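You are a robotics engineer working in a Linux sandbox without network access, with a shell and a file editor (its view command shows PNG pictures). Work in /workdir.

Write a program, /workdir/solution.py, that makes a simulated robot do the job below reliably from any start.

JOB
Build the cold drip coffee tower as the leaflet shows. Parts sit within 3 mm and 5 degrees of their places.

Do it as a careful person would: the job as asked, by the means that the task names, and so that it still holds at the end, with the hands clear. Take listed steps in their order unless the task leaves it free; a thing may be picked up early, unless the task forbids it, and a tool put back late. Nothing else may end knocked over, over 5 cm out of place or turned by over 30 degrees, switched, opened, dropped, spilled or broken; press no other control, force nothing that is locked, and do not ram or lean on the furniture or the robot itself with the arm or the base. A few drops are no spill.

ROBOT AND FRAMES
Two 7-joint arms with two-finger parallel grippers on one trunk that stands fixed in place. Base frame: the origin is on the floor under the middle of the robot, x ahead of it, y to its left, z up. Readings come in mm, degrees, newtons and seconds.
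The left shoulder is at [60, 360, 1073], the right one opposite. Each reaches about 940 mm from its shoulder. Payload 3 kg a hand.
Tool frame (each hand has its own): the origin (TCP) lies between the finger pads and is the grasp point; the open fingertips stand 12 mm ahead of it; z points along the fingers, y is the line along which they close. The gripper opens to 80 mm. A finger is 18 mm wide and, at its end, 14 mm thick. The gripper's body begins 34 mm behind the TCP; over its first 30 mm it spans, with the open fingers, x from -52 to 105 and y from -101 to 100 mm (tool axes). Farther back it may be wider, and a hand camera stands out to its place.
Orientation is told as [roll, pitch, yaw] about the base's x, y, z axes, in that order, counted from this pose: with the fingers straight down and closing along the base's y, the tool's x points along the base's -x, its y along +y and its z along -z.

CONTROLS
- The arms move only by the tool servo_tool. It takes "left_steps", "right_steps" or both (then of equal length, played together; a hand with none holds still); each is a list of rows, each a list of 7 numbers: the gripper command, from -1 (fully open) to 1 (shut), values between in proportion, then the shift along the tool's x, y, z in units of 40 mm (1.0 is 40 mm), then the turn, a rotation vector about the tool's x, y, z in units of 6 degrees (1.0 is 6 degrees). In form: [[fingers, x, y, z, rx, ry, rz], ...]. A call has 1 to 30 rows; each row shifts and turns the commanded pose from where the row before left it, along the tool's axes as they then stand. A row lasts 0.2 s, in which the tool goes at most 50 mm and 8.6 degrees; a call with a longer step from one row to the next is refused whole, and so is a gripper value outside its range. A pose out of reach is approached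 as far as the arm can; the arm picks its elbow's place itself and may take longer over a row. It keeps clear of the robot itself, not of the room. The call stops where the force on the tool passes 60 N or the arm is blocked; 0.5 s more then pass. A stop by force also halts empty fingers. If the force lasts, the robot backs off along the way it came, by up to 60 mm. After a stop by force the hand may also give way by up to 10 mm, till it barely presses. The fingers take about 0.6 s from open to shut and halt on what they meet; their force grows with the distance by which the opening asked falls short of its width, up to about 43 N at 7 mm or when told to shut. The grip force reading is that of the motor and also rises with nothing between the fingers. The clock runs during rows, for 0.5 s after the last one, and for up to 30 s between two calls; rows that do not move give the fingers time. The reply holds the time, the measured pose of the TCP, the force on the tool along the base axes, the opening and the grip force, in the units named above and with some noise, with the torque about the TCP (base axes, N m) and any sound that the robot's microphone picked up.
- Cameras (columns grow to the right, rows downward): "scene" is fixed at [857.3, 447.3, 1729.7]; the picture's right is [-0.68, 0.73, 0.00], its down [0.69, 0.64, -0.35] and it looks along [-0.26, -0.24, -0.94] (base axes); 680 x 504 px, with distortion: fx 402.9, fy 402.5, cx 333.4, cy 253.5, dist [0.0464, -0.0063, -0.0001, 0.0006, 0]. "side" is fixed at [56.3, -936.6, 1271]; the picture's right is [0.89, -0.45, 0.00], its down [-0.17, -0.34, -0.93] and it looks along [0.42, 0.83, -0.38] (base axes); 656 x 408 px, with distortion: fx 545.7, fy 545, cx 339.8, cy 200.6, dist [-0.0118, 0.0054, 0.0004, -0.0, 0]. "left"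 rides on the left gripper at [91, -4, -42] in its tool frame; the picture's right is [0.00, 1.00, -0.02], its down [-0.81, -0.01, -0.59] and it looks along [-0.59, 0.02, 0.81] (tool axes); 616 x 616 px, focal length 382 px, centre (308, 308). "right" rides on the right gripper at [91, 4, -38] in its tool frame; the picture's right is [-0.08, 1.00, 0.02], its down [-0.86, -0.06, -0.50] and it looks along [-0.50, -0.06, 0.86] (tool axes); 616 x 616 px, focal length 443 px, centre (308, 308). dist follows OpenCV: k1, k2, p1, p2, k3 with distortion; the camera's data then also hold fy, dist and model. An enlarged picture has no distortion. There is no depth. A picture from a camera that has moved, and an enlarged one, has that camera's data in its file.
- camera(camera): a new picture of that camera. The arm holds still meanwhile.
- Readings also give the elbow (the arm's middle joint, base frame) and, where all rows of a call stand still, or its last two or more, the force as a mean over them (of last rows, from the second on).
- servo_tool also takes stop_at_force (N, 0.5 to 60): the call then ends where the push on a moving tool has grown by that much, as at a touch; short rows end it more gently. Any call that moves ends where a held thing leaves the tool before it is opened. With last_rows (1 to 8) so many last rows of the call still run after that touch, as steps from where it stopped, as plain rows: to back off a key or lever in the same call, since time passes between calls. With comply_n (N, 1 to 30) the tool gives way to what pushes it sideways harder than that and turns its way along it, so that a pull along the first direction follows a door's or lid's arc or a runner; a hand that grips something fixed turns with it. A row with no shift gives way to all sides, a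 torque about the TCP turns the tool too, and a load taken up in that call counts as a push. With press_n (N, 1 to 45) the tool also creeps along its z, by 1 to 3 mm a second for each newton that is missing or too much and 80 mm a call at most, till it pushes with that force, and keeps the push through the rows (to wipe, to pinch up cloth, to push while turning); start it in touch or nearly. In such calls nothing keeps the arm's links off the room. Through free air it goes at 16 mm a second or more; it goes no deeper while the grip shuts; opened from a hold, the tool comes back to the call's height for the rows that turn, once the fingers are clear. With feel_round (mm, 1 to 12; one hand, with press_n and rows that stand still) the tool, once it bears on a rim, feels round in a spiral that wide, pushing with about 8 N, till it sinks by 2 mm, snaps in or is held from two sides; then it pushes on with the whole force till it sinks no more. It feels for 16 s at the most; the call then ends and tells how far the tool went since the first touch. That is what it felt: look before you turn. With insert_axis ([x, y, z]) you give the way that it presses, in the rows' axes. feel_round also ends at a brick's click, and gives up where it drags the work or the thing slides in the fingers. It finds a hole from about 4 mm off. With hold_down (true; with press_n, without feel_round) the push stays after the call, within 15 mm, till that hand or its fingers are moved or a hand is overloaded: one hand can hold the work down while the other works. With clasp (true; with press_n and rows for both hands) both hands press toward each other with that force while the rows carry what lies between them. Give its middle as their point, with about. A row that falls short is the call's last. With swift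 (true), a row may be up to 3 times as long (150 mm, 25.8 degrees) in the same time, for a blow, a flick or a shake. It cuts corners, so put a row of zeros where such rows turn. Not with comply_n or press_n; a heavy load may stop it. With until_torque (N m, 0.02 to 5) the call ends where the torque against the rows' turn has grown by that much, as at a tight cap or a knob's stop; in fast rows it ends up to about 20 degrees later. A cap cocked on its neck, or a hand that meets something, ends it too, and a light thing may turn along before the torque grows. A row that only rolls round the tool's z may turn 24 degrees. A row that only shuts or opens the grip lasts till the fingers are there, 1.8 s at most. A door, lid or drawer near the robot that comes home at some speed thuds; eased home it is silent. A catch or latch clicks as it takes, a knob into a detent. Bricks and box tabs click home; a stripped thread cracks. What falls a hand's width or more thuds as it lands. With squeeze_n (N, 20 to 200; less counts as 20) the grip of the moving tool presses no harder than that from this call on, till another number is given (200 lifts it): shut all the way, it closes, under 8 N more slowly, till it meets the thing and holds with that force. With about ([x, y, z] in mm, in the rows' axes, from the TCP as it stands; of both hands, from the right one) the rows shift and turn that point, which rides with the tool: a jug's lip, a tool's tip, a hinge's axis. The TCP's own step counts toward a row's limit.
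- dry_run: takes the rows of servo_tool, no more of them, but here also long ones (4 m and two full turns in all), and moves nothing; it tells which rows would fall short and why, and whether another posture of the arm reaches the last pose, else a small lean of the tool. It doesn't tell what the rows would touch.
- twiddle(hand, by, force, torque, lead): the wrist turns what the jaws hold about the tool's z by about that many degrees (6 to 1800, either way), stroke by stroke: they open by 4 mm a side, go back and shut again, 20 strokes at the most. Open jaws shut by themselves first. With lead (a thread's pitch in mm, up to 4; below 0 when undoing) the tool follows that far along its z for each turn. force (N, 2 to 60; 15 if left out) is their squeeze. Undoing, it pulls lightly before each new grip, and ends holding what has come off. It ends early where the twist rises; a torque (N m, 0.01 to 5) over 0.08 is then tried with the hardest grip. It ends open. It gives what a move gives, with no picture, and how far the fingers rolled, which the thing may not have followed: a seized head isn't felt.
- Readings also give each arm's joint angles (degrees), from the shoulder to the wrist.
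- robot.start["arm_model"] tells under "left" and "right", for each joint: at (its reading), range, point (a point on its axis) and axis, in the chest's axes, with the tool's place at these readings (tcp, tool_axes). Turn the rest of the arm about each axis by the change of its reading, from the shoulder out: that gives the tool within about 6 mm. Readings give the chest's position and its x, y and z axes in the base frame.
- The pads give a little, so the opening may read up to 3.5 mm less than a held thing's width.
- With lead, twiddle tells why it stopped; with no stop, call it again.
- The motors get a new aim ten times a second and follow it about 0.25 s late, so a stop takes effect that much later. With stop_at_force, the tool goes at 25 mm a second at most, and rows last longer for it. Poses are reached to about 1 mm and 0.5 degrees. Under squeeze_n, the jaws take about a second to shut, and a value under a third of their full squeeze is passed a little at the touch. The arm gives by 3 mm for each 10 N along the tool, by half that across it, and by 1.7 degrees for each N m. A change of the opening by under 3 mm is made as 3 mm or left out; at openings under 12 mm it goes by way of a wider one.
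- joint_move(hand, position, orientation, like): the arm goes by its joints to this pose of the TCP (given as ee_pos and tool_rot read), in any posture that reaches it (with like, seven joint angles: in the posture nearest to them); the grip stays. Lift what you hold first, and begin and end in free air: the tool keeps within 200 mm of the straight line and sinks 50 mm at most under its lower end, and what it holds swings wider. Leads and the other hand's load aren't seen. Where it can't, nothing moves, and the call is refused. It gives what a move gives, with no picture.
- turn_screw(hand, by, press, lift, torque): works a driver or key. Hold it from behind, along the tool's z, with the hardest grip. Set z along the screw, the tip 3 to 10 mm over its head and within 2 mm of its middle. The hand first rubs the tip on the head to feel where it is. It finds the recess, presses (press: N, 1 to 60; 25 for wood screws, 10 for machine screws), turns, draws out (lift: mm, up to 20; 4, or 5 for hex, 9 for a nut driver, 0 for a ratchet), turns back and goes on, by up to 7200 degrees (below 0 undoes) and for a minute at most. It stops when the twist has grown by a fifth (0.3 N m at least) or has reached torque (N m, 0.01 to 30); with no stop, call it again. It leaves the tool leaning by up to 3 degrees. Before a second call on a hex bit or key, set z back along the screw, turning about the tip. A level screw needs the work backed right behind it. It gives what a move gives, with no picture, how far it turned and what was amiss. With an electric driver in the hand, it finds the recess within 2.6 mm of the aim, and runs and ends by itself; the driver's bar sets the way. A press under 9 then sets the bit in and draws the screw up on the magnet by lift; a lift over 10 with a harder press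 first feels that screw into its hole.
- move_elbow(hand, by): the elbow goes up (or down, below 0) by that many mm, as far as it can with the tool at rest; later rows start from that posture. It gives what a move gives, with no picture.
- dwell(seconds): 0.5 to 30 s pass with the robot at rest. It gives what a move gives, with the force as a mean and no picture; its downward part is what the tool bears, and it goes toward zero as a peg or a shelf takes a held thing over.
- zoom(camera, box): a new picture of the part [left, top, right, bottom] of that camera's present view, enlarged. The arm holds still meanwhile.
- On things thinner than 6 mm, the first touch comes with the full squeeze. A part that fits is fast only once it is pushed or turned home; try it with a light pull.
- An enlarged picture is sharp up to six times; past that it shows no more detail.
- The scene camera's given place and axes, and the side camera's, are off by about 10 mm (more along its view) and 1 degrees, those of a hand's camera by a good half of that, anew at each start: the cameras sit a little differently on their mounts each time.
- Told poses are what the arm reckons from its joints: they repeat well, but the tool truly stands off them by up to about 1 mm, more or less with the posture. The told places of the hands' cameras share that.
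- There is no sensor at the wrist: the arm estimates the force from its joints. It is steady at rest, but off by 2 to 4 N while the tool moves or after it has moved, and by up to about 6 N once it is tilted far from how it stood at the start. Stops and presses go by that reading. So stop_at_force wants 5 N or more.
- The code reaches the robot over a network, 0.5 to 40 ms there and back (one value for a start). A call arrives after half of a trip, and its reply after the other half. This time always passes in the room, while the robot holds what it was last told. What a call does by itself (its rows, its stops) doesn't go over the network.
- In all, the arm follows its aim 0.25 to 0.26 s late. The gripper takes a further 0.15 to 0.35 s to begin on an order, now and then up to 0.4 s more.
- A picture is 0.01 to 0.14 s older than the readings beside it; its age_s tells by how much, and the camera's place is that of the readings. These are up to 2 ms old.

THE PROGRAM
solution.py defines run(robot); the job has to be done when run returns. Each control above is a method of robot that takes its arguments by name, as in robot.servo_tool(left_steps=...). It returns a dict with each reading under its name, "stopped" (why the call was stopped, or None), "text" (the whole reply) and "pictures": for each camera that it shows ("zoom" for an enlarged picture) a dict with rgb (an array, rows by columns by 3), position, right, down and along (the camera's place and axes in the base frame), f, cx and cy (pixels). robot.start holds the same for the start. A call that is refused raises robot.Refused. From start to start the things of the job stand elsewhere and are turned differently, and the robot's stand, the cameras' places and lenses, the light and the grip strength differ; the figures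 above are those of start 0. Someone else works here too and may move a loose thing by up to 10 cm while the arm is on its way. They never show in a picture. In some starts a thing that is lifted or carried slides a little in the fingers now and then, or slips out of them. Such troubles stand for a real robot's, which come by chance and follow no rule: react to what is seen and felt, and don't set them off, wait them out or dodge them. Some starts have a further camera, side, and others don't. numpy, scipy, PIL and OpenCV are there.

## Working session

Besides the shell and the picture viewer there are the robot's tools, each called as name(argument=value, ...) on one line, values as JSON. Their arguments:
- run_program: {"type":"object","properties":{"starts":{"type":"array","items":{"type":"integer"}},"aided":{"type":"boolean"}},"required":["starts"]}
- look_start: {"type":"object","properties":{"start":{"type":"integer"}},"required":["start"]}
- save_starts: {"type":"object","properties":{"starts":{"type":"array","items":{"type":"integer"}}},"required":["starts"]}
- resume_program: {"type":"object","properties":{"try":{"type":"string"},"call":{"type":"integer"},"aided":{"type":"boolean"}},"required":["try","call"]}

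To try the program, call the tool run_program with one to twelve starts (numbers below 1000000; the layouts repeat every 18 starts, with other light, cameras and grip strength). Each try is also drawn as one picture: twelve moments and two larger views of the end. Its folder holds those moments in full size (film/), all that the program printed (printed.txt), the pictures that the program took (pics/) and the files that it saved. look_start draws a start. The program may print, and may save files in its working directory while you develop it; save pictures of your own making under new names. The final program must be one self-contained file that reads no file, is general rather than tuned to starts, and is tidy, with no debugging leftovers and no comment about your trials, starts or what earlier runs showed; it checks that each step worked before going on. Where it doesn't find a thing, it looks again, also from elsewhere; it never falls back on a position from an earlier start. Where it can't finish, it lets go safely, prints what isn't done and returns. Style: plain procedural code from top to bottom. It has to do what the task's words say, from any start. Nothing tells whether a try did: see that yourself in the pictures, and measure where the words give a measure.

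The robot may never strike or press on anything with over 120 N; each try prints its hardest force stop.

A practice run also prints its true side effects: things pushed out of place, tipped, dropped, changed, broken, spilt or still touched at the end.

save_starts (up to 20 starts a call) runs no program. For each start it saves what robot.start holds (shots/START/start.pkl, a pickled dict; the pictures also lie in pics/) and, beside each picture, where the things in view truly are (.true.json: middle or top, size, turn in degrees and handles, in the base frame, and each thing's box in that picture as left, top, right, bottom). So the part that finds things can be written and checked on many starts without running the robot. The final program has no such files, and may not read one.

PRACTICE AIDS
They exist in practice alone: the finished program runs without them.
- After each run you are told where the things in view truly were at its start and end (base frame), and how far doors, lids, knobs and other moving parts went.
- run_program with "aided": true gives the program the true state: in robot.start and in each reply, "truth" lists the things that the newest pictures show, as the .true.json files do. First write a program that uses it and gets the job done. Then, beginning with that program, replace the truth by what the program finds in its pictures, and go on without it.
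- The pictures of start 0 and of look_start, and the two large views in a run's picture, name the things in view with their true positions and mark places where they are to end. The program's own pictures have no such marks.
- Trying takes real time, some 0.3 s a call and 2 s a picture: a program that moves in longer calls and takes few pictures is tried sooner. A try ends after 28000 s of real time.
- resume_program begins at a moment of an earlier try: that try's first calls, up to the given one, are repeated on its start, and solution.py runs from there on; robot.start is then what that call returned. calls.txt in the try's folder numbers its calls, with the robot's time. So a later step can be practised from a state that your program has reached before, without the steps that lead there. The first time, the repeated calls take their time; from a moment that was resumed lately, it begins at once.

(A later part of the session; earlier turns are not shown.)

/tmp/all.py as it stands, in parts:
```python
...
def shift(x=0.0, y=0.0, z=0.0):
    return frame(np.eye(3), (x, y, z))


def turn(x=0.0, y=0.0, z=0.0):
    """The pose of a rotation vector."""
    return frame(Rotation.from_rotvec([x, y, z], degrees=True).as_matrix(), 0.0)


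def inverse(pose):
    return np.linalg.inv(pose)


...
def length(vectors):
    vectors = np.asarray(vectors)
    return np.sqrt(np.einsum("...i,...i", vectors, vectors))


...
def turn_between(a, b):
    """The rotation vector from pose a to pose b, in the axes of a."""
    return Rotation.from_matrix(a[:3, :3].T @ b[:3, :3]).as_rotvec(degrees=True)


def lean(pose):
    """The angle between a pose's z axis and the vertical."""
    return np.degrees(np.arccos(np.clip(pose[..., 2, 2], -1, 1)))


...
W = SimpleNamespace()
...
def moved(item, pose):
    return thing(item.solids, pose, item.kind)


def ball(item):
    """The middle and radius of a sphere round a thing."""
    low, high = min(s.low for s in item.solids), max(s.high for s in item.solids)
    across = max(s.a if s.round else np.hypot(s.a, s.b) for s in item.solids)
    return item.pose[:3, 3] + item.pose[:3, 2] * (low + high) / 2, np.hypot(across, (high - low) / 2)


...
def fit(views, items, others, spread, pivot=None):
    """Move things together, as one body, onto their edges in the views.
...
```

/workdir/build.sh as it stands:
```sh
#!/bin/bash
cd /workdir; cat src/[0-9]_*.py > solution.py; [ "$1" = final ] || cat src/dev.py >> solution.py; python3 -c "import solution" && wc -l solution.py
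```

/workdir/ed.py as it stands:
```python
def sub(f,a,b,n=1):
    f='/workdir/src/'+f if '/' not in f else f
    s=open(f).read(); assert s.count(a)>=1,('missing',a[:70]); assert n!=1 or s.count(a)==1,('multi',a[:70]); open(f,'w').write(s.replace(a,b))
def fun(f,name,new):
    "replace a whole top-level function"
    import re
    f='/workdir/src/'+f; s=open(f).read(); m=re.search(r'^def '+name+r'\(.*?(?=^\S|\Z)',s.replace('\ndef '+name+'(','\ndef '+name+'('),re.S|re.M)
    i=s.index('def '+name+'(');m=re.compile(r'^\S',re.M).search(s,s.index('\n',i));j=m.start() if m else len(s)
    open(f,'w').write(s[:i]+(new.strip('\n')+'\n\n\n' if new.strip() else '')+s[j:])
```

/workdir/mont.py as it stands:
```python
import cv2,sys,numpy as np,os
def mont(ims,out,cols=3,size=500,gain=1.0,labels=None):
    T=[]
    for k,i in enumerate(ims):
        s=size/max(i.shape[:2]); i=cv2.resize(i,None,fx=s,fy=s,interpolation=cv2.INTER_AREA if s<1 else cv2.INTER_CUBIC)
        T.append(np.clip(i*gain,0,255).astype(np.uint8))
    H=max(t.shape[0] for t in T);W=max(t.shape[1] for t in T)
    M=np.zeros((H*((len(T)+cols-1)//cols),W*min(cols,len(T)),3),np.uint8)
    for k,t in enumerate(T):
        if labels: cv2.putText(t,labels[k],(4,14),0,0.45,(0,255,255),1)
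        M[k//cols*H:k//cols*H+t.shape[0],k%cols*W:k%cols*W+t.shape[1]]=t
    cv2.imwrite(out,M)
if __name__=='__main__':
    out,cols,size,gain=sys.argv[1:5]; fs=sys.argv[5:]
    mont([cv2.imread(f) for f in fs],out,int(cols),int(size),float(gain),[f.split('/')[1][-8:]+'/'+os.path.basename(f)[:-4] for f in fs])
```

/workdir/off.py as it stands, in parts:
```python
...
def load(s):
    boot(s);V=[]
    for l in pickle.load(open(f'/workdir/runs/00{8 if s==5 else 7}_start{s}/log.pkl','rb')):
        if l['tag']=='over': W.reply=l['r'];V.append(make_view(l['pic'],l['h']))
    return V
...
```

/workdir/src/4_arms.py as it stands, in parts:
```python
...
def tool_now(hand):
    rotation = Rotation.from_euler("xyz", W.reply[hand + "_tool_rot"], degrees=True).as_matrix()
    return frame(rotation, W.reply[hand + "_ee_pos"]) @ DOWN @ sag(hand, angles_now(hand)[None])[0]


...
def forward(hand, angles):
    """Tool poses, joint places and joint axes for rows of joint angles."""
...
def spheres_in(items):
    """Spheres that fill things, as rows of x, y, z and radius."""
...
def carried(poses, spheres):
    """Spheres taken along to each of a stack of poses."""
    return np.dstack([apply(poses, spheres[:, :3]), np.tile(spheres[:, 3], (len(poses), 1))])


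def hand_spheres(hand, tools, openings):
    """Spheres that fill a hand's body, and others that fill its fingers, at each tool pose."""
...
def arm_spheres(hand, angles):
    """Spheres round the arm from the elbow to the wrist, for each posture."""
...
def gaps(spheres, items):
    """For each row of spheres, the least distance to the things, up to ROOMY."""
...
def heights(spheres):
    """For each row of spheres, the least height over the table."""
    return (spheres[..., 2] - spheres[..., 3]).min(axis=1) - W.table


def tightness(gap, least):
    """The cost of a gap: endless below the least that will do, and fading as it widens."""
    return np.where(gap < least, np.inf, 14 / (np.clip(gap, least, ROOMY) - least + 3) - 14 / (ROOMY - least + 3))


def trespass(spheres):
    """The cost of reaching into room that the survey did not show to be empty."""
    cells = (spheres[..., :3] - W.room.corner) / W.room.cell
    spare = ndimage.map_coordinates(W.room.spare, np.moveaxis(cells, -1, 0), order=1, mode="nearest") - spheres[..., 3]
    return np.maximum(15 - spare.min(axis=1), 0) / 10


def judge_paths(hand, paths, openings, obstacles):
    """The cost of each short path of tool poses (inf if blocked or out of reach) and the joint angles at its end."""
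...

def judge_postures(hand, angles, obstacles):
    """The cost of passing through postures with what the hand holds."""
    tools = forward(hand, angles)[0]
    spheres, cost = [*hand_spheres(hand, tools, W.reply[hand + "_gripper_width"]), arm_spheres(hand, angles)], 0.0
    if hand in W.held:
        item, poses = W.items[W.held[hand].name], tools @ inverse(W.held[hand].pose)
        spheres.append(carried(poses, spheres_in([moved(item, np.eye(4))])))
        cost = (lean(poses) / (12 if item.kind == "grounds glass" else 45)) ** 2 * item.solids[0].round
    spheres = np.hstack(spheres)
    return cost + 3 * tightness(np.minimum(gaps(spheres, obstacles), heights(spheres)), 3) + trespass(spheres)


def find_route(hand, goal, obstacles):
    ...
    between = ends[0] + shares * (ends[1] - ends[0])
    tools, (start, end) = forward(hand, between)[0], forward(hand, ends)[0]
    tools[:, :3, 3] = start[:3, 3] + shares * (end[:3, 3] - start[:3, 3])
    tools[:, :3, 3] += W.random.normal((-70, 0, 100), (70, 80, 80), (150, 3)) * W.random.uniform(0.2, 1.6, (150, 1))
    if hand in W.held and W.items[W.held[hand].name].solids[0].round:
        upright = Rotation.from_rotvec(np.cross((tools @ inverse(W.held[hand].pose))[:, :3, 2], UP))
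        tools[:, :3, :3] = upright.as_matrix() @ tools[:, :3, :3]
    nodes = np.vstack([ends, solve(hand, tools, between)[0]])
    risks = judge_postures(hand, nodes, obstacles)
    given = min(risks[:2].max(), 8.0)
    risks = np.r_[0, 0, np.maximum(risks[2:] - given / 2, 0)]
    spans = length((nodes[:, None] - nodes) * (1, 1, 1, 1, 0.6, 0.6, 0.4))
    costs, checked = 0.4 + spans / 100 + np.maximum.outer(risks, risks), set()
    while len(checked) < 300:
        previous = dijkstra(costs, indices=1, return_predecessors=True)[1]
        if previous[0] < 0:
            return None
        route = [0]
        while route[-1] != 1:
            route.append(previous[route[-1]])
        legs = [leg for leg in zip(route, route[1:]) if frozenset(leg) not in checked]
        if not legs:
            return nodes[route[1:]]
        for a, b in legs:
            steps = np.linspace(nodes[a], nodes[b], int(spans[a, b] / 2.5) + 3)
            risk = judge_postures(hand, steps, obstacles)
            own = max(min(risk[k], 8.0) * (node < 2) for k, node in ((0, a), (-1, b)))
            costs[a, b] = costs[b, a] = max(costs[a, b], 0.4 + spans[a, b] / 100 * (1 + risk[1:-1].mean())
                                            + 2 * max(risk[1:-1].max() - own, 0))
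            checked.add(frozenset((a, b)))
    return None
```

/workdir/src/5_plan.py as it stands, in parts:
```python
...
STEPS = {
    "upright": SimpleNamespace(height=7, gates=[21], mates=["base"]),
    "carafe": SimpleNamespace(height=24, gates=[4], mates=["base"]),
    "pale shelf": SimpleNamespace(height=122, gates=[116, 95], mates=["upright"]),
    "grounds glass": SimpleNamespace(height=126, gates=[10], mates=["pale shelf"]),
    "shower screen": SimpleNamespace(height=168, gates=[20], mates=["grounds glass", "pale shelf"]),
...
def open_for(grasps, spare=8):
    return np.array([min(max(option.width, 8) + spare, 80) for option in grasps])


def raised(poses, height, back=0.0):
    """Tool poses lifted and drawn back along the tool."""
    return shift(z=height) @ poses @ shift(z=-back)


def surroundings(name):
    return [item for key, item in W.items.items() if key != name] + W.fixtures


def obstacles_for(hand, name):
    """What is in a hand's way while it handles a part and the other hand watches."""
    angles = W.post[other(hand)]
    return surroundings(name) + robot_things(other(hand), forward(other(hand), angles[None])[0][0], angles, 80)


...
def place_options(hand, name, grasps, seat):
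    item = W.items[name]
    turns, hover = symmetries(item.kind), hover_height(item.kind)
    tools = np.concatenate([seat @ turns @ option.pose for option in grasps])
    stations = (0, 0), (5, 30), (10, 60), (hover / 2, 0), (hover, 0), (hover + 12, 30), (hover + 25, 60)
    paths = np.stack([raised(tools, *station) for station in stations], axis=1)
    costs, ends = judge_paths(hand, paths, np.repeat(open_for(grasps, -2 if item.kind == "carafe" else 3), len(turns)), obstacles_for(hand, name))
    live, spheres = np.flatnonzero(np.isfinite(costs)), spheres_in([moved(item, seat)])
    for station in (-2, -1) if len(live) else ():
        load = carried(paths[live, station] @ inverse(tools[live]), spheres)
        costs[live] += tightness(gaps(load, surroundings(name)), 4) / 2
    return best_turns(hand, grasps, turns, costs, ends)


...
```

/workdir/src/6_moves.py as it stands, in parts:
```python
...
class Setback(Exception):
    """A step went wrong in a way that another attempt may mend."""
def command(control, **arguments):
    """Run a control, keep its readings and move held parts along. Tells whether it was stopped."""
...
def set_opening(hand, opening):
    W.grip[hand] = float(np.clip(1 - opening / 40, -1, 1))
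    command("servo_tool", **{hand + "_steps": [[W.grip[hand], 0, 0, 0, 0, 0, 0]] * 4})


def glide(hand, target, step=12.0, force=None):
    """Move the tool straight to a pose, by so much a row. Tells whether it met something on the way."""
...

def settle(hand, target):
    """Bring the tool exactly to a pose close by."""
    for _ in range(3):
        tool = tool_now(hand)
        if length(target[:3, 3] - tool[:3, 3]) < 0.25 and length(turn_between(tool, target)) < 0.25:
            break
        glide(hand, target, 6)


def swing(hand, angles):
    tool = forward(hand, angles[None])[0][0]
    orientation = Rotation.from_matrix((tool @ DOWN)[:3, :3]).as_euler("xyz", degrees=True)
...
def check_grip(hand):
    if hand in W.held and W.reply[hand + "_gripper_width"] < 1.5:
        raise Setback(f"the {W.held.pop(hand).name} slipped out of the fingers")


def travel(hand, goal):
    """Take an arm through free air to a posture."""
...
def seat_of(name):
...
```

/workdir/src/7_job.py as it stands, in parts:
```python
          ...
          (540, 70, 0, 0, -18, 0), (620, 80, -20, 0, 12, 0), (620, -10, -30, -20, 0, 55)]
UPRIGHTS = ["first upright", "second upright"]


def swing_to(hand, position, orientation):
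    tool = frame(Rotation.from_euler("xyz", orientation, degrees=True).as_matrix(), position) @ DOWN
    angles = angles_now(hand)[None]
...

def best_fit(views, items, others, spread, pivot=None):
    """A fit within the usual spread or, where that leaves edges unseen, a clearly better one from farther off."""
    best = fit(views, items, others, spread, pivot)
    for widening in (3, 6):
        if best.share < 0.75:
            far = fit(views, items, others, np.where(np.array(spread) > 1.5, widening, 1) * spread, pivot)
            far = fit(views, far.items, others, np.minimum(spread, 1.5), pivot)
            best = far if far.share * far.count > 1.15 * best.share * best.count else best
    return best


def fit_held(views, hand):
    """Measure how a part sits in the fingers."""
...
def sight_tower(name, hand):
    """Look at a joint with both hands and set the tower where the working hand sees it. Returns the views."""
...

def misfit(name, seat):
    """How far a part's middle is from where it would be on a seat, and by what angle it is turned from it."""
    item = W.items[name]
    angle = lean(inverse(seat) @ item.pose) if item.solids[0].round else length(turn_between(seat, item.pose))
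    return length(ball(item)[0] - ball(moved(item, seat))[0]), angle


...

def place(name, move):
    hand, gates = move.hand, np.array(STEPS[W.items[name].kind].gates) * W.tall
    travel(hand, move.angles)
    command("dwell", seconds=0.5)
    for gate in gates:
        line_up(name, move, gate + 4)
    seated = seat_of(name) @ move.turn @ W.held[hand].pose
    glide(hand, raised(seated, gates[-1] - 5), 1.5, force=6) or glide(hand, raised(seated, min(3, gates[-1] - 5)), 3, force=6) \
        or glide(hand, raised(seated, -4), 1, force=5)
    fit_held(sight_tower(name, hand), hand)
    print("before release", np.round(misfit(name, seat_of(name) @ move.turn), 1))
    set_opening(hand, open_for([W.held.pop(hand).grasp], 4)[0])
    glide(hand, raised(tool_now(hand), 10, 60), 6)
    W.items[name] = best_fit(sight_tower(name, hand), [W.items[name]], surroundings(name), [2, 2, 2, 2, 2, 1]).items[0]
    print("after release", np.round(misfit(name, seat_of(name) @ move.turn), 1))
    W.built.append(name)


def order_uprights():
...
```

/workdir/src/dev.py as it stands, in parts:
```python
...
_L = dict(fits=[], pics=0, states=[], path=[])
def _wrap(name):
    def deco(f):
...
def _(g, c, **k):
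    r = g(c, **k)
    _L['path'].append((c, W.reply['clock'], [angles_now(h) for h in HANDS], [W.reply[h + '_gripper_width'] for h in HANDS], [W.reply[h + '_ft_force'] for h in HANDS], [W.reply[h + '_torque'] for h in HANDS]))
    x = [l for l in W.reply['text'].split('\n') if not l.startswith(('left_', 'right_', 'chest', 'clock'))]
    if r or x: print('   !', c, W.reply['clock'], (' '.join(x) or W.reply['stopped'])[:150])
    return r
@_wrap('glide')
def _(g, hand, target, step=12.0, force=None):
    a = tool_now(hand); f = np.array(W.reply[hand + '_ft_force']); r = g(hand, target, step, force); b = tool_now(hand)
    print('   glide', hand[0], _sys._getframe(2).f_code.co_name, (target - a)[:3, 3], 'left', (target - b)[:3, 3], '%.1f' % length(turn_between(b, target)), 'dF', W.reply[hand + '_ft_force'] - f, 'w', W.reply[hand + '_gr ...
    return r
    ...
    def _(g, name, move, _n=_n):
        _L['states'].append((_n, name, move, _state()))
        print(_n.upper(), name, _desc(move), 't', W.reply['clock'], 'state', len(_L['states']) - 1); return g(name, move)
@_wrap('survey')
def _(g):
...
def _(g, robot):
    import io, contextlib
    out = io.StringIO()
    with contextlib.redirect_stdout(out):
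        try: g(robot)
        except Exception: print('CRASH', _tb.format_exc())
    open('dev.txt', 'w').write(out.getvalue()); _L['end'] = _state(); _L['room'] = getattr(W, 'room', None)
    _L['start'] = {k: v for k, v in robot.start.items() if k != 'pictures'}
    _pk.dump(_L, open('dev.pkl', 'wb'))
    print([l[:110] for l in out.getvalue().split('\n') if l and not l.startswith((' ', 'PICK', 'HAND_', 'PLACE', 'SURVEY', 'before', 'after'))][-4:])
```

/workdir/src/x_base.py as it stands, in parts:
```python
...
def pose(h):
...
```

run_program(starts=[2])

```text
start 2: the program ran to its end; ended at 85 s after 57 calls; force stops 0; side effects: none; picture: runs/010_start2/film.png
truly, at the start (base frame, mm): tower base middle [730.0, 76.0, 777.0], turned 113.0 degrees; tower upright middle [659.0, 332.0, 770.0], turned 1.0 degrees; tower upright middle [684.0, 437.0, 770.0], turned -27.0 degrees; pale shelf middle [573.0, 119.0, 770.0], turned -65.0 degrees; dark shelf middle [850.0, 241.0, 770.0], turned -71.0 degrees; glass carafe middle [669.0, -111.0, 806.0], turned -56.0 degrees; grounds glass middle [621.0, -220.0, 794.0], turned -92.0 degrees; shower screen middle [579.0, -97.0, 777.0], turned -108.0 degrees; water tank middle [889.0, -262.0, 807.0], turned -174.0 degrees; drip valve middle [848.0, -39.0, 830.0], turned 133.0 degrees; tank lid middle [733.0, -203.0, 773.0], turned -78.0 degrees; knock rod middle [666.0, -491.0, 779.0], turned -126.0 degrees; door lever middle [374.0, 618.0, 1058.0], turned to -0.0 degrees (shut 0.0, open 40.0); valve holder middle [848.0, -39.0, 777.0], turned -60.0 degrees; knock box middle [834.0, -460.0, 811.0], turned -61.0 degrees; tumbler middle [899.0, 466.0, 811.0], turned 62.0 degrees
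truly, at the end (base frame, mm): tower base middle [730.0, 76.0, 777.0], turned 113.0 degrees; tower upright middle [659.0, 332.0, 770.0], turned 1.0 degrees; tower upright middle [684.0, 437.0, 770.0], turned -27.0 degrees; pale shelf middle [573.0, 119.0, 770.0], turned -65.0 degrees; dark shelf middle [850.0, 241.0, 770.0], turned -71.0 degrees; glass carafe middle [669.0, -111.0, 806.0], turned -56.0 degrees; grounds glass middle [621.0, -220.0, 794.0], turned -92.0 degrees; shower screen middle [579.0, -97.0, 777.0], turned -108.0 degrees; water tank middle [889.0, -262.0, 807.0], turned -174.0 degrees; drip valve middle [848.0, -39.0, 830.0], turned 133.0 degrees; tank lid middle [733.0, -203.0, 773.0], turned -78.0 degrees; knock rod middle [666.0, -491.0, 779.0], turned -126.0 degrees; door lever middle [374.0, 618.0, 1058.0], turned to -0.0 degrees (shut 0.0, open 40.0); valve holder middle [848.0, -39.0, 777.0], turned -60.0 degrees; tumbler middle [899.0, 466.0, 811.0], turned 62.0 degrees; knock box middle [834.0, -460.0, 811.0], turned -61.0 degrees
truly, parts that move: door lever turns from 0 (shut) to 40 (open) degrees: -0 at the start, -0 to -0 on the way, -0 at the end
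```

```bash
cd /workdir && ./build.sh && cat > t2.py <<'E'
from off import *
O=pickle.load(open('runs/010_start2/x.pkl','rb'))
T0=O[0][2];c=np.zeros(3)
for tag,d,T,f,q,t in O:
    c+=d;print('%-9s'%tag,c,(inverse(T0)@T)[:3,3]-c,turn_between(T0,T),f,t)
E
python3 t2.py
```

```text
1524 solution.py
dwell     [0. 0. 0.] [0. 0. 0.] [0. 0. 0.] [0.3, -0.1, 0.0] 2.3
zero      [0. 0. 0.] [0. 0. 0.] [0. 0. 0.] [0.0, -0.1, 0.1] 3.0
zero      [0. 0. 0.] [0. 0. 0.] [0. 0. 0.] [0.1, 0.0, 0.2] 3.7
zero      [0. 0. 0.] [0. 0. 0.] [0. 0. 0.] [0.1, -0.2, 0.1] 4.4
y.2       [0.  0.2 0. ] [ 0.  -0.2  0. ] [0. 0. 0.] [0.2, 0.0, 0.0] 5.1
y.2       [0.  0.4 0. ] [ 0.  -0.4  0. ] [0. 0. 0.] [0.2, -0.1, 0.1] 5.8
y.2       [0.  0.6 0. ] [ 0.  -0.6  0. ] [0. 0. 0.] [0.1, -0.2, 0.0] 6.5
y.2       [0.  0.8 0. ] [-0.4  0.2  0. ] [ 0.  0. -0.] [-0.3, -0.6, -0.7] 7.2
y.2       [0. 1. 0.] [-0.4 -0.1  0.1] [-0.  0. -0.] [-0.2, -0.6, -0.7] 7.9
y.2       [0.  1.2 0. ] [ 0.5 -0.1  0.3] [ 0.  0. -0.] [0.1, -0.4, -0.4] 8.6
y.2       [0.  1.4 0. ] [ 0.4 -0.4  0.3] [ 0.  0. -0.] [0.2, -0.3, -0.5] 9.3
y.2       [0.  1.6 0. ] [ 0.4 -0.6  0.3] [ 0.  0. -0.] [0.1, -0.4, -0.5] 10.0
dwell     [0.  1.6 0. ] [ 0.4 -0.6  0.3] [ 0.  0. -0.] [0.1, -0.5, -0.5] 11.5
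dwell     [0.  1.6 0. ] [ 0.4 -0.6  0.3] [ 0.  0. -0.] [0.0, -0.5, -0.4] 13.0
zero      [0.  1.6 0. ] [ 0.4 -0.6  0.3] [ 0.  0. -0.] [0.0, -0.4, -0.4] 14.1
zero      [0.  1.6 0. ] [ 0.4 -0.6  0.3] [ 0.  0. -0.] [0.3, -0.4, -0.4] 15.2
zero      [0.  1.6 0. ] [ 0.4 -0.6  0.3] [ 0.  0. -0.] [0.2, -0.5, -0.5] 16.3
z2        [0.  1.6 2. ] [ 0.4 -0.2  0.4] [-0.  0. -0.] [1.1, 0.2, 0.5] 17.0
z2        [0.  1.6 4. ] [ 0.3 -0.6  0.2] [ 0.  0. -0.] [0.4, -1.0, 0.3] 17.7
z2        [0.  1.6 6. ] [ 0.3 -0.5  0.3] [-0.  0. -0.] [-0.2, -0.9, -1.1] 18.4
z2        [0.  1.6 8. ] [ 0.4 -0.4  0.6] [-0.  0. -0.] [0.1, -1.2, 1.7] 19.1
z2        [ 0.   1.6 10. ] [ 0.2 -0.  -0.1] [ 0.   0.  -0.1] [-1.0, -1.2, 0.4] 19.8
z2        [ 0.   1.6 12. ] [ 0.1 -0.3  0.4] [ 0. -0. -0.] [-0.5, -0.4, 0.8] 20.5
z2        [ 0.   1.6 14. ] [ 0.1 -0.3  0.3] [ 0.  0. -0.] [-0.9, -0.3, 0.2] 21.2
z2        [ 0.   1.6 16. ] [-0.1 -0.5  0.4] [-0.  0. -0.] [-0.1, -1.1, 0.4] 21.9
z+-       [ 0.   1.6 12. ] [ 0.7 -0.2  0.3] [ 0.  0. -0.] [0.4, -0.6, -1.0] 22.8
z+-       [ 0.   1.6 16. ] [ 0.1 -0.4  0.1] [-0.  0. -0.] [0.6, -1.8, -0.1] 23.7
z+-       [ 0.   1.6 12. ] [ 0.5 -0.4  0.3] [ 0.  0. -0.] [1.0, 0.1, -1.3] 24.6
z+-       [ 0.   1.6 16. ] [ 0.1 -0.5  0.1] [-0.  0. -0.] [-0.3, -0.5, 0.1] 25.6
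z+-       [ 0.   1.6 12. ] [ 0.6 -0.3  0.3] [ 0.  0. -0.] [-0.2, -0.5, -0.6] 26.4
z+-       [ 0.   1.6 16. ] [ 0.1 -0.2 -0.2] [-0.  0. -0.] [0.1, -0.8, 0.3] 27.4
z+-still  [ 0.   1.6 12. ] [ 0.3 -0.4  0.5] [ 0.  0. -0.] [-0.6, -0.1, -1.1] 29.4
z+-still  [ 0.   1.6 16. ] [ 0.3 -0.5  0.2] [-0.  0. -0.] [-0.2, -0.6, -0.1] 31.6
z+-still  [ 0.   1.6 12. ] [ 0.4 -0.4  0.4] [ 0.  0. -0.] [-0.1, -1.2, -2.4] 33.7
z+-still  [ 0.   1.6 16. ] [ 0.2 -0.3 -0.1] [-0.  0. -0.] [0.4, -1.1, -0.5] 35.8
z+-still  [ 0.   1.6 12. ] [ 0.6 -0.5  0.7] [ 0.  0. -0.] [-1.5, -0.2, -1.6] 37.9
z+-still  [ 0.   1.6 16. ] [ 0.3 -0.4  0.3] [-0. -0. -0.] [0.8, -1.1, 1.2] 40.0
z+-force  [ 0.   1.6 12. ] [ 0.3 -0.5  0.4] [ 0.   0.  -0.1] [0.3, -0.4, -1.6] 41.3
z+-force  [ 0.   1.6 16. ] [ 0.  -0.4 -0.3] [ 0.  0. -0.] [-0.5, -1.3, 0.7] 42.6
z+-force  [ 0.   1.6 12. ] [ 0.3 -0.5  0.5] [ 0.  0. -0.] [0.3, -1.7, -1.2] 43.9
z+-force  [ 0.   1.6 16. ] [ 0.  -0.6  0.2] [-0.  0. -0.] [-0.7, -1.1, 1.1] 45.2
z+-force  [ 0.   1.6 12. ] [ 0.4 -0.5  0.2] [-0.  0. -0.] [0.0, -1.4, -0.9] 46.5
z+-force  [ 0.   1.6 16. ] [ 0.2 -0.5  0.2] [-0.  0. -0.] [-0.7, -2.0, 0.8] 47.8
z+-slow   [ 0.   1.6 12. ] [ 0.1 -0.8 -0.1] [-0.  0. -0.] [-0.8, -0.6, -1.8] 52.3
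z+-slow   [ 0.   1.6 16. ] [ 0.2 -0.7  0.1] [ 0.  0. -0.] [-0.5, -1.2, 0.0] 56.8
z+-slow   [ 0.   1.6 12. ] [-0.4  0.3 -0.1] [ 0.   0.  -0.1] [-0.5, -1.2, -1.3] 61.3
z+-slow   [ 0.   1.6 16. ] [ 0.1 -0.5  0.4] [-0.  0. -0.] [-0.1, -0.6, 0.4] 65.8
z+-slow   [ 0.   1.6 12. ] [-0.2 -0.6  0.1] [-0.  0. -0.] [-2.0, 0.2, -0.3] 70.3
z+-slow   [ 0.   1.6 16. ] [ 0.  -0.6  0.3] [-0.  0. -0.] [-1.0, -0.5, 0.4] 74.8
big       [ 0.  31.6 16. ] [ 0.25 -0.5   0.1 ] [ 0.  0. -0.] [0.6, -1.2, 0.6] 75.9
dwell     [ 0.  31.6 16. ] [ 0.25 -0.6   0.2 ] [-0.  0. -0.] [0.6, -1.2, 0.6] 77.4
big       [ 0.   1.6 16. ] [-0.3  0.  -0.1] [ 0.  0. -0.] [-1.2, 0.9, -0.3] 78.5
dwell     [ 0.   1.6 16. ] [-0.1  0.   0. ] [-0.  0. -0.] [-1.6, 0.7, -0.4] 80.0
big       [ 0.  31.6 16. ] [ 0.05 -0.2   0.1 ] [ 0.  0. -0.] [-0.6, -2.1, -0.3] 81.1
dwell     [ 0.  31.6 16. ] [-0.05 -0.2   0.1 ] [ 0.  0. -0.] [-0.5, -2.1, -0.3] 82.6
big       [ 0.   1.6 16. ] [ 0.4 -0.4  0. ] [-0.1 -0.  -0. ] [0.1, 0.7, -0.2] 83.7
dwell     [ 0.   1.6 16. ] [ 0.4 -0.   0. ] [-0.  0. -0.] [0.0, 0.4, -0.2] 85.2
```

```bash
cd /workdir; cat tools.py | head -30; python3 -c "
import json,glob
f=sorted(glob.glob('shots/2/pics/*.true.json'));print(f)
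print(open(f[-1]).read()[:1200])"
```

```text
import json,glob,pickle,numpy as np
def truth(s):
    T={}
    out=[]
    for f in sorted(glob.glob(f'/workdir/shots/{s}/pics/*.true.json')):
        for t in json.load(open(f))['things']:
            k=(t['name'],tuple(t.get('centre',t.get('top',[]))))
            if k not in T:
                T[k]=t; out.append(t)
    return out
import cv2
from scipy.spatial.transform import Rotation as Rot
from mont import mont
def loadpic(f):
    c=json.load(open(f[:-4]+'.json')); c={k:(np.array(v) if isinstance(v,list) else v) for k,v in c.items()}
    c['rgb']=cv2.imread(f)[...,::-1].copy(); return c
def proj(c,P):
    q=(np.array(P,float)-c['position'])@np.array([c['right'],c['down'],c['along']]).T
    return q[...,:2]/q[...,2:]*c['f']+[c['cx'],c['cy']]
def ortho(c,o,u,v,ur,vr,res=3,grid=10,gain=1.5):
    a=np.arange(ur[0],ur[1],1/res);b=np.arange(vr[1],vr[0],-1/res)
    P=np.array(o)+a[None,:,None]*np.array(u)+b[:,None,None]*np.array(v)
    m=(proj(c,P)-0.5).astype(np.float32)
    im=np.clip(cv2.remap(c['rgb'][...,::-1],m[...,0],m[...,1],cv2.INTER_CUBIC)*gain,0,255).astype(np.uint8)
    ov=im.copy()
    if grid:
        for x in range(int(np.ceil(ur[0]/grid))*grid,int(ur[1]),grid):
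            X=int(round((x-ur[0])*res));cv2.line(ov,(X,0),(X,im.shape[0]),(0,255,255) if x else (0,0,255),1)
        for y in range(int(np.ceil(vr[0]/grid))*grid,int(vr[1]),grid):
            Y=int(round((vr[1]-y)*res));cv2.line(ov,(0,Y),(im.shape[1],Y),(0,255,255) if y else (0,0,255),1)
['shots/2/pics/000_left.true.json', 'shots/2/pics/000_right.true.json', 'shots/2/pics/000_scene.true.json', 'shots/2/pics/000_side.true.json']
{"time_s": 0.0, "things": [{"name": "tower base", "centre": [730.0, 76.0, 777.0], "size": [190.0, 123.0, 28.0], "yaw": 113.0, "tilt": 0, "foot_top_z": [763.0, 791.0], "box": [301, 210, 403, 281]}, {"name": "tower upright", "centre": [659.0, 332.0, 770.0], "size": [13.0, 67.0, 227.0], "yaw": 1.0, "tilt": 90, "foot_top_z": [763.0, 777.0], "box": [229, 184, 329, 209]}, {"name": "tower upright", "centre": [684.0, 437.0, 770.0], "size": [13.0, 67.0, 227.0], "yaw": -27.0, "tilt": 90, "foot_top_z": [763.0, 777.0], "box": [235, 165, 327, 184]}, {"name": "pale shelf", "centre": [573.0, 119.0, 770.0], "size": [179.0, 67.0, 14.0], "yaw": -65.0, "tilt": 0, "foot_top_z": [763.0, 777.0], "box": [216, 221, 299, 277]}, {"name": "dark shelf", "centre": [850.0, 241.0, 770.0], "size": [179.0, 67.0, 14.0], "yaw": -71.0, "tilt": 0, "foot_top_z": [763.0, 777.0], "box": [338, 182, 412, 224]}, {"name": "glass carafe", "centre": [669.0, -111.0, 806.0], "size": [67.0, 67.0, 85.0], "yaw": -56.0, "tilt": 0, "foot_top_z": [763.0, 848.0], "box": [319, 259, 364, 328]}, {"name": "grounds glass", "centre": [621.0, -220.0, 794.0], "size": [60.0, 60.0, 61.0], "yaw": -92.0, "tilt": 0, "foot_top_z": [763.0, 824.0], "b
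```

```bash
cd /workdir && cat > e.py <<'E'
from ed import *
fun('4_arms.py','judge_postures','''
def judge_postures(hand, angles, obstacles):
    """For each posture, the least gap round the arm and what it holds, and any other cost of passing through it."""
    tools = forward(hand, angles)[0]
    spheres, cost = [*hand_spheres(hand, tools, W.reply[hand + "_gripper_width"]), arm_spheres(hand, angles)], 0.0
    if hand in W.held:
        item, poses = W.items[W.held[hand].name], tools @ inverse(W.held[hand].pose)
        spheres.append(carried(poses, spheres_in([moved(item, np.eye(4))])))
        cost = (lean(poses) / (12 if item.kind == "grounds glass" else 45)) ** 2 * item.solids[0].round
    spheres = np.hstack(spheres)
    return np.minimum(gaps(spheres, obstacles), heights(spheres)), np.minimum(cost, 8) + trespass(spheres)
''')
sub('4_arms.py','''    risks = judge_postures(hand, nodes, obstacles)
''','''    shortfalls = 6 - judge_postures(hand, ends, obstacles)[0]

    def risk_of(angles):
        """A gap may be narrow only close to an end at which it is so already."""
        gap, cost = judge_postures(hand, angles, obstacles)
        allowance = np.maximum(shortfalls - length(angles[:, None] - ends) * (0.5 + shortfalls.clip(0) / 30), 0)
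        return cost + 3 * tightness(gap + allowance.max(axis=1), 3)

    risks = risk_of(nodes)
''')
sub('4_arms.py','''            steps = np.linspace(nodes[a], nodes[b], int(spans[a, b] / 2.5) + 3)
            risk = judge_postures(hand, steps, obstacles)
''','''            risk = risk_of(np.linspace(nodes[a], nodes[b], int(spans[a, b] / 2.5) + 3))
''')
fun('6_moves.py','settle','''
def settle(hand, target):
    """Bring the tool exactly to a pose close by. The joints stick and slip, so each correction is a partial one."""
    for _ in range(6):
        tool = tool_now(hand)
        way, spin = target[:3, 3] - tool[:3, 3], turn_between(tool, target)
        if length(way * (1, 1, 0.4)) < 0.3 and length(spin) < 0.2:
            break
        share = 1.0 if length(way) > 1.2 or length(spin) > 0.7 else 0.6
        glide(hand, shift(*share * way) @ tool @ turn(*share * spin), 4)
''')
sub('5_plan.py','''    stations = (0, 0), (5, 30), (10, 60), (hover / 2, 0), (hover, 0), (hover + 12, 30), (hover + 25, 60)
    paths = np.stack([raised(tools, *station) for station in stations], axis=1)
    costs, ends = judge_paths(hand, paths, np.repeat(open_for(grasps, -2 if item.kind == "carafe" else 3), len(turns)), obstacles_for(hand, name))
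''','''    stations = (0, 0), (3, 25), (10, 80), (hover / 2, 0), (hover, 0), (hover + 10, 30), (hover + 25, 80)
    paths = np.stack([raised(tools, *station) for station in stations], axis=1)
    openings = np.repeat(open_for(grasps, -2 if item.kind == "carafe" else 3), len(turns))
    costs, ends = judge_paths(hand, paths, openings, obstacles_for(hand, name))
''')
fun('7_job.py','best_fit','''
def best_fit(views, items, others, spread, pivot=None):
    """A fit within the usual spread or, where that leaves edges unseen, a clearly better one from farther off."""
    best = fit(views, items, others, spread, pivot)
    for widening in (3, 6):
        if best.share < 0.6:
            far = fit(views, items, others, np.where(np.array(spread) > 1.5, widening, 1) * spread, pivot)
            far = fit(views, far.items, others, np.minimum(spread, 1.5), pivot)
            best = far if far.share * far.count > 1.15 * best.share * best.count else best
    return best
''')
fun('7_job.py','line_up','''
def line_up(name, move, offset):
    """Bring a held part to an offset from its seat, looking and correcting until it is there."""
    for _ in range(4):
        sight_joint(name, move.hand)
        goal = seat_of(name) @ shift(*offset) @ move.turn
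        distance, angle = misfit(name, goal)
        if distance > 3 or angle > 2:
            glide(move.hand, goal @ W.held[move.hand].pose, 5, force=9)
        else:
            return settle(move.hand, goal @ W.held[move.hand].pose)
    raise Setback(f"the {name} does not come over its seat")


def enter(name, move, gate):
    """Ease a held part into a close fit. Where it lands on the rim, lift it and try a little to the side."""
    hand = move.hand
    for x, y in PECKS:
        line_up(name, move, (x, y, gate + 3))
        above = tool_now(hand)
        if not glide(hand, raised(above, -12), 0.5, force=6) or over_seat(name) < max(gate - 6, 2):
            return
        glide(hand, above, 3)
    raise Setback(f"the {name} does not go into its seat")
''')
sub('7_job.py','def misfit(','''def sight_joint(name, hand):
    """Measure a held part against the tower."""
    check_grip(hand)
    if not fit_held(sight_tower(name, hand), hand):
        raise Setback(f"the {name} can't be made out in the fingers")


def over_seat(name):
    return W.items[name].pose[2, 3] - seat_of(name)[2, 3]


def misfit(''')
sub('7_job.py','''UPRIGHTS = ["first upright", "second upright"]
''','''UPRIGHTS = ["first upright", "second upright"]

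# Offsets at which a close fit is tried, spiralling outward.
PECKS = [0.55 * np.sqrt(k) * np.array([np.cos(2.4 * k), np.sin(2.4 * k)]) for k in range(12)]
''')
fun('7_job.py','place','''
def place(name, move):
    hand = move.hand
    travel(hand, move.angles)
    command("dwell", seconds=0.5)
    for gate in STEPS[W.items[name].kind].gates:
        enter(name, move, gate * W.tall)
    seated = raised(tool_now(hand), -over_seat(name))
    if over_seat(name) < 4 or not glide(hand, raised(seated, 3), 3, force=7):
        glide(hand, raised(seated, -8), 0.5, force=5)
    sight_joint(name, hand)
    note("before release", name, move)
    set_opening(hand, open_for([W.held.pop(hand).grasp], 4)[0])
    glide(hand, raised(tool_now(hand), 10, 80), 6)
    W.items[name] = best_fit(sight_tower(name, hand), [W.items[name]], surroundings(name), [2, 2, 2, 2, 2, 1]).items[0]
    note("after release", name, move)
    W.built.append(name)
''')
s=open('src/dev.py').read()
s=s.replace("""    x = [l for l in W.reply['text'].split('\\n') if not l.startswith(('left_', 'right_', 'chest', 'clock'))]
    if r or x: print('   !', c, W.reply['clock'], (' '.join(x) or W.reply['stopped'])[:150])""","""    x = ' '.join(l for l in W.reply['text'].split('\\n') if not l.startswith(('left_', 'right_', 'chest', 'clock')) and 'joints allow' not in l)
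    if x and 'changed by as much as was asked' not in x or 'sound' in x: print('   !', c, W.reply['clock'], x[:250])
    _L['path'][-1] += (x,)""")
s=s.replace("""    print('   glide', hand[0], _sys""","""    if _sys._getframe(2).f_code.co_name != 'settle': print('   glide', hand[0], W.reply['clock'], _sys""")
s=s.replace("@_wrap('survey')","""def _true(name):
    it = W.items[name]; c = ball(it)[0]
    T = [t for t in _L.get('truth', []) if it.kind in t['name']]
    return min(T, key=lambda t: length(t['centre'] - c)) if T else None
def note(tag, name, move):
    seat = seat_of(name) @ move.turn; it = W.items[name]; t = _true(name); b = _true('base')
    print(' ', tag, name, 'off', (ball(it)[0] - ball(moved(it, seat))[0]) @ W.items['base'].pose[:3, :3], 'ang %.1f' % misfit(name, seat)[1],
          '' if not (t and b) else ('TRUE err', ball(it)[0] - t['centre'], 'tilt', t['tilt'], 'foot %.1f' % ((t['foot_top_z'][0] - b['foot_top_z'][0]) / _L['tall'])))
class _Robot:
    def __init__(s, r): s.r = r; s.start = r.start; s.Refused = r.Refused; s.n = 0
    def __getattr__(s, k):
        def f(**a):
            o = getattr(s.r, k)(**a); s.n += 1
            if k in ('camera', 'zoom') and o.get('truth'):
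                T = o['truth']['things'] if isinstance(o['truth'], dict) else o['truth']
                _L.setdefault('truths', {})[_L['pics']] = T
                _L['truth'] = T + [t for t in _L.get('truth', []) if t['name'] not in [u['name'] for u in T]]
                for t in T:
                    if 'upright' in t['name']: _L['tall'] = max(t['size']) / 231
            return o
        return f
@_wrap('survey')""")
s=s.replace("try: g(robot)","try: g(_Robot(robot))").replace("'state', len(_L['states']) - 1)","'state', len(_L['states']) - 1, 'call', W.robot.n)")
open('src/dev.py','w').write(s)
E
python3 e.py && ./build.sh
```

```text
1580 solution.py
```

run_program(starts=[0,2,3,5], aided=true)

```text
start 0: the program ran to its end; ended at 117 s after 65 calls; force stops 0; side effects: dt side0 is still touched; picture: runs/011_start0/film.png
truly, at the start (base frame, mm): tower base middle [718.0, 95.0, 704.0], turned -94.0 degrees; tower upright middle [663.0, 351.0, 696.0], turned -3.0 degrees; tower upright middle [621.0, 432.0, 696.0], turned -7.0 degrees; pale shelf middle [896.0, 431.0, 697.0], turned -3.0 degrees; dark shelf middle [564.0, 81.0, 697.0], turned -92.0 degrees; glass carafe middle [639.0, 223.0, 731.0], turned 110.0 degrees; grounds glass middle [550.0, -39.0, 720.0], turned -7.0 degrees; shower screen middle [815.0, -113.0, 704.0], turned -76.0 degrees; water tank middle [576.0, -165.0, 732.0], turned -131.0 degrees; drip valve middle [787.0, -39.0, 755.0], turned 66.0 degrees; tank lid middle [653.0, -63.0, 700.0], turned -168.0 degrees; knock rod middle [608.0, -353.0, 724.0], turned -83.0 degrees; knock box middle [745.0, -355.0, 755.0], turned -112.0 degrees; valve holder middle [787.0, -39.0, 704.0], turned -72.0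 degrees; leaflet middle [949.0, 150.0, 825.0], turned -88.0 degrees; door lever middle [327.0, 640.0, 982.0], turned to -0.0 degrees (shut 0.0, open 40.0)
truly, at the end (base frame, mm): tower base middle [718.0, 95.0, 704.0], turned -94.0 degrees; tower upright middle [407.0, 343.0, 1131.0], turned -87.0 degrees; tower upright middle [621.0, 432.0, 696.0], turned -7.0 degrees; pale shelf middle [896.0, 431.0, 697.0], turned -3.0 degrees; dark shelf middle [564.0, 81.0, 697.0], turned -92.0 degrees; glass carafe middle [639.0, 223.0, 731.0], turned 110.0 degrees; grounds glass middle [550.0, -39.0, 720.0], turned -7.0 degrees; shower screen middle [815.0, -113.0, 704.0], turned -76.0 degrees; water tank middle [576.0, -165.0, 732.0], turned -131.0 degrees; drip valve middle [787.0, -39.0, 755.0], turned 66.0 degrees; tank lid middle [653.0, -63.0, 700.0], turned -168.0 degrees; door lever middle [327.0, 640.0, 982.0], turned to -0.0 degrees (shut 0.0, open 40.0)
truly, parts that move: door lever turns from 0 (shut) to 40 (open) degrees: -0 at the start, -0 to -0 on the way, -0 at the end
["Not done: the first upright can't be made out in the fingers"]

start 2: the program ran to its end; ended at 315 s after 215 calls; force stops 0; side effects: dt shelf is still touched; picture: runs/011_start2/film.png
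truly, at the start (base frame, mm): tower base middle [730.0, 76.0, 777.0], turned 113.0 degrees; tower upright middle [659.0, 332.0, 770.0], turned 1.0 degrees; tower upright middle [684.0, 437.0, 770.0], turned -27.0 degrees; pale shelf middle [573.0, 119.0, 770.0], turned -65.0 degrees; dark shelf middle [850.0, 241.0, 770.0], turned -71.0 degrees; glass carafe middle [669.0, -111.0, 806.0], turned -56.0 degrees; grounds glass middle [621.0, -220.0, 794.0], turned -92.0 degrees; shower screen middle [579.0, -97.0, 777.0], turned -108.0 degrees; water tank middle [889.0, -262.0, 807.0], turned -174.0 degrees; drip valve middle [848.0, -39.0, 830.0], turned 133.0 degrees; tank lid middle [733.0, -203.0, 773.0], turned -78.0 degrees; knock rod middle [666.0, -491.0, 779.0], turned -126.0 degrees; door lever middle [374.0, 618.0, 1058.0], turned to -0.0 degrees (shut 0.0, open 40.0); valve holder middle [848.0, -39.0, 777.0], turned -60.0 degrees; knock box middle [834.0, -460.0, 811.0], turned -61.0 degrees; tumbler middle [899.0, 466.0, 811.0], turned 62.0 degrees
truly, at the end (base frame, mm): tower base middle [729.0, 78.0, 777.0], turned 113.0 degrees; tower upright middle [755.0, 18.0, 884.0], turned -67.0 degrees; tower upright middle [704.0, 137.0, 884.0], turned -67.0 degrees; pale shelf middle [421.0, 342.0, 1222.0], turned 151.0 degrees; dark shelf middle [850.0, 241.0, 770.0], turned -71.0 degrees; glass carafe middle [729.0, 76.0, 828.0], turned 177.0 degrees; grounds glass middle [621.0, -220.0, 794.0], turned -92.0 degrees; shower screen middle [579.0, -97.0, 777.0], turned -108.0 degrees; water tank middle [889.0, -262.0, 807.0], turned -174.0 degrees; drip valve middle [848.0, -39.0, 830.0], turned 133.0 degrees; tank lid middle [733.0, -203.0, 773.0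], turned -78.0 degrees; door lever middle [374.0, 618.0, 1058.0], turned to -0.0 degrees (shut 0.0, open 40.0); knock rod middle [666.0, -491.0, 779.0], turned -126.0 degrees; door middle [75.0, 599.0, 1035.0], turned to 0.0 degrees (shut 0.0, open 100.0)
truly, parts that move: door lever turns from 0 (shut) to 40 (open) degrees: -0 at the start, -0 to -0 on the way, -0 at the end; door turns from 0 (shut) to 100 (open) degrees: 0 at the start, 0 to 0 on the way, 0 at the end
["Not done: the pale shelf can't be made out in the fingers"]

start 3: the program ran to its end; ended at 137 s after 81 calls; force stops 0; side effects: dt side1 is still touched; room door leaf is still touched; picture: runs/011_start3/film.png
truly, at the start (base frame, mm): tower base middle [799.0, -36.0, 769.0], turned -95.0 degrees; tower upright middle [616.0, 67.0, 759.0], turned -95.0 degrees; tower upright middle [812.0, 342.0, 759.0], turned -36.0 degrees; pale shelf middle [771.0, 227.0, 761.0], turned -1.0 degrees; dark shelf middle [809.0, 125.0, 761.0], turned 12.0 degrees; glass carafe middle [659.0, -108.0, 801.0], turned 80.0 degrees; grounds glass middle [605.0, -267.0, 788.0], turned -149.0 degrees; shower screen middle [704.0, -339.0, 769.0], turned 76.0 degrees; water tank middle [684.0, -198.0, 802.0], turned -170.0 degrees; drip valve middle [810.0, -192.0, 829.0], turned 164.0 degrees; tank lid middle [873.0, -365.0, 764.0], turned -42.0 degrees; knock rod middle [641.0, -617.0, 811.0], turned -113.0 degrees; door lever middle [403.0, 582.0, 1100.0], turned to -0.0 degrees (shut 0.0, open 40.0); valve holder middle [810.0, -192.0, 769.0], turned -93.0 degrees; knock box middle [849.0, -556.0, 844.0], turned -65.0 degrees
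truly, at the end (base frame, mm): tower base middle [799.0, -36.0, 769.0], turned -95.0 degrees; tower upright middle [616.0, 67.0, 759.0], turned -95.0 degrees; tower upright middle [362.0, -324.0, 1124.0], turned 89.0 degrees; pale shelf middle [771.0, 227.0, 761.0], turned -1.0 degrees; dark shelf middle [809.0, 125.0, 761.0], turned 12.0 degrees; glass carafe middle [659.0, -108.0, 801.0], turned 80.0 degrees; grounds glass middle [605.0, -267.0, 788.0], turned -149.0 degrees; shower screen middle [704.0, -339.0, 769.0], turned 76.0 degrees; water tank middle [684.0, -198.0, 802.0], turned -170.0 degrees; drip valve middle [810.0, -192.0, 829.0], turned 164.0 degrees; tank lid middle [873.0, -365.0, 764.0], turned -42.0 degrees; door lever middle [403.0, 582.0, 1100.0], turned to -0.0 degrees (shut 0.0, open 40.0); door middle [93.0, 597.0, 1077.0], turned to -0.0 degrees (shut 0.0, open 100.0)
truly, parts that move: door lever turns from 0 (shut) to 40 (open) degrees: -0 at the start, -0 to -0 on the way, -0 at the end; door turns from 0 (shut) to 100 (open) degrees: 0 at the start, 0 to 0 on the way, -0 at the end
['Not done: the arm was stopped on its way']

start 5: the program ran to its end; ended at 235 s after 153 calls; force stops 0; side effects: dt carafe is still touched; picture: runs/011_start5/film.png
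truly, at the start (base frame, mm): tower base middle [804.0, 32.0, 770.0], turned 172.0 degrees; tower upright middle [696.0, 262.0, 761.0], turned -6.0 degrees; tower upright middle [684.0, 370.0, 761.0], turned -21.0 degrees; pale shelf middle [595.0, 37.0, 762.0], turned -90.0 degrees; dark shelf middle [799.0, 165.0, 762.0], turned -177.0 degrees; glass carafe middle [635.0, -130.0, 804.0], turned -136.0 degrees; grounds glass middle [736.0, -156.0, 790.0], turned -89.0 degrees; shower screen middle [594.0, -268.0, 770.0], turned 104.0 degrees; water tank middle [817.0, -210.0, 805.0], turned 63.0 degrees; drip valve middle [832.0, -122.0, 833.0], turned -146.0 degrees; tank lid middle [747.0, -305.0, 765.0], turned 142.0 degrees; valve holder middle [832.0, -122.0, 770.0], turned -91.0 degrees; door lever middle [349.0, 619.0, 1097.0], turned to -0.0 degrees (shut 0.0, open 40.0); knock rod middle [685.0, -546.0, 809.0], turned -122.0 degrees
truly, at the end (base frame, mm): tower base middle [804.0, 32.0, 770.0], turned 172.0 degrees; tower upright middle [741.0, 40.0, 896.0], turned -7.0 degrees; tower upright middle [867.0, 23.0, 896.0], turned -8.0 degrees; pale shelf middle [595.0, 37.0, 762.0], turned -90.0 degrees; dark shelf middle [799.0, 165.0, 762.0], turned -177.0 degrees; glass carafe middle [427.0, 305.0, 1252.0], turned 91.0 degrees; grounds glass middle [736.0, -156.0, 790.0], turned -89.0 degrees; shower screen middle [594.0, -268.0, 770.0], turned 104.0 degrees; water tank middle [817.0, -210.0, 805.0], turned 63.0 degrees; drip valve middle [832.0, -122.0, 833.0], turned -146.0 degrees; tank lid middle [747.0, -305.0, 765.0], turned 142.0 degrees; door lever middle [349.0, 619.0, 1097.0], turned to -0.0 degrees (shut 0.0, open 40.0)
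truly, parts that move: door lever turns from 0 (shut) to 40 (open) degrees: -0 at the start, -0 to -0 on the way, -0 at the end; door turns from 0 (shut) to 100 (open) degrees: 0 at the start, 0 to 0 on the way, 0 at the end
['Not done: there is no free route']
```

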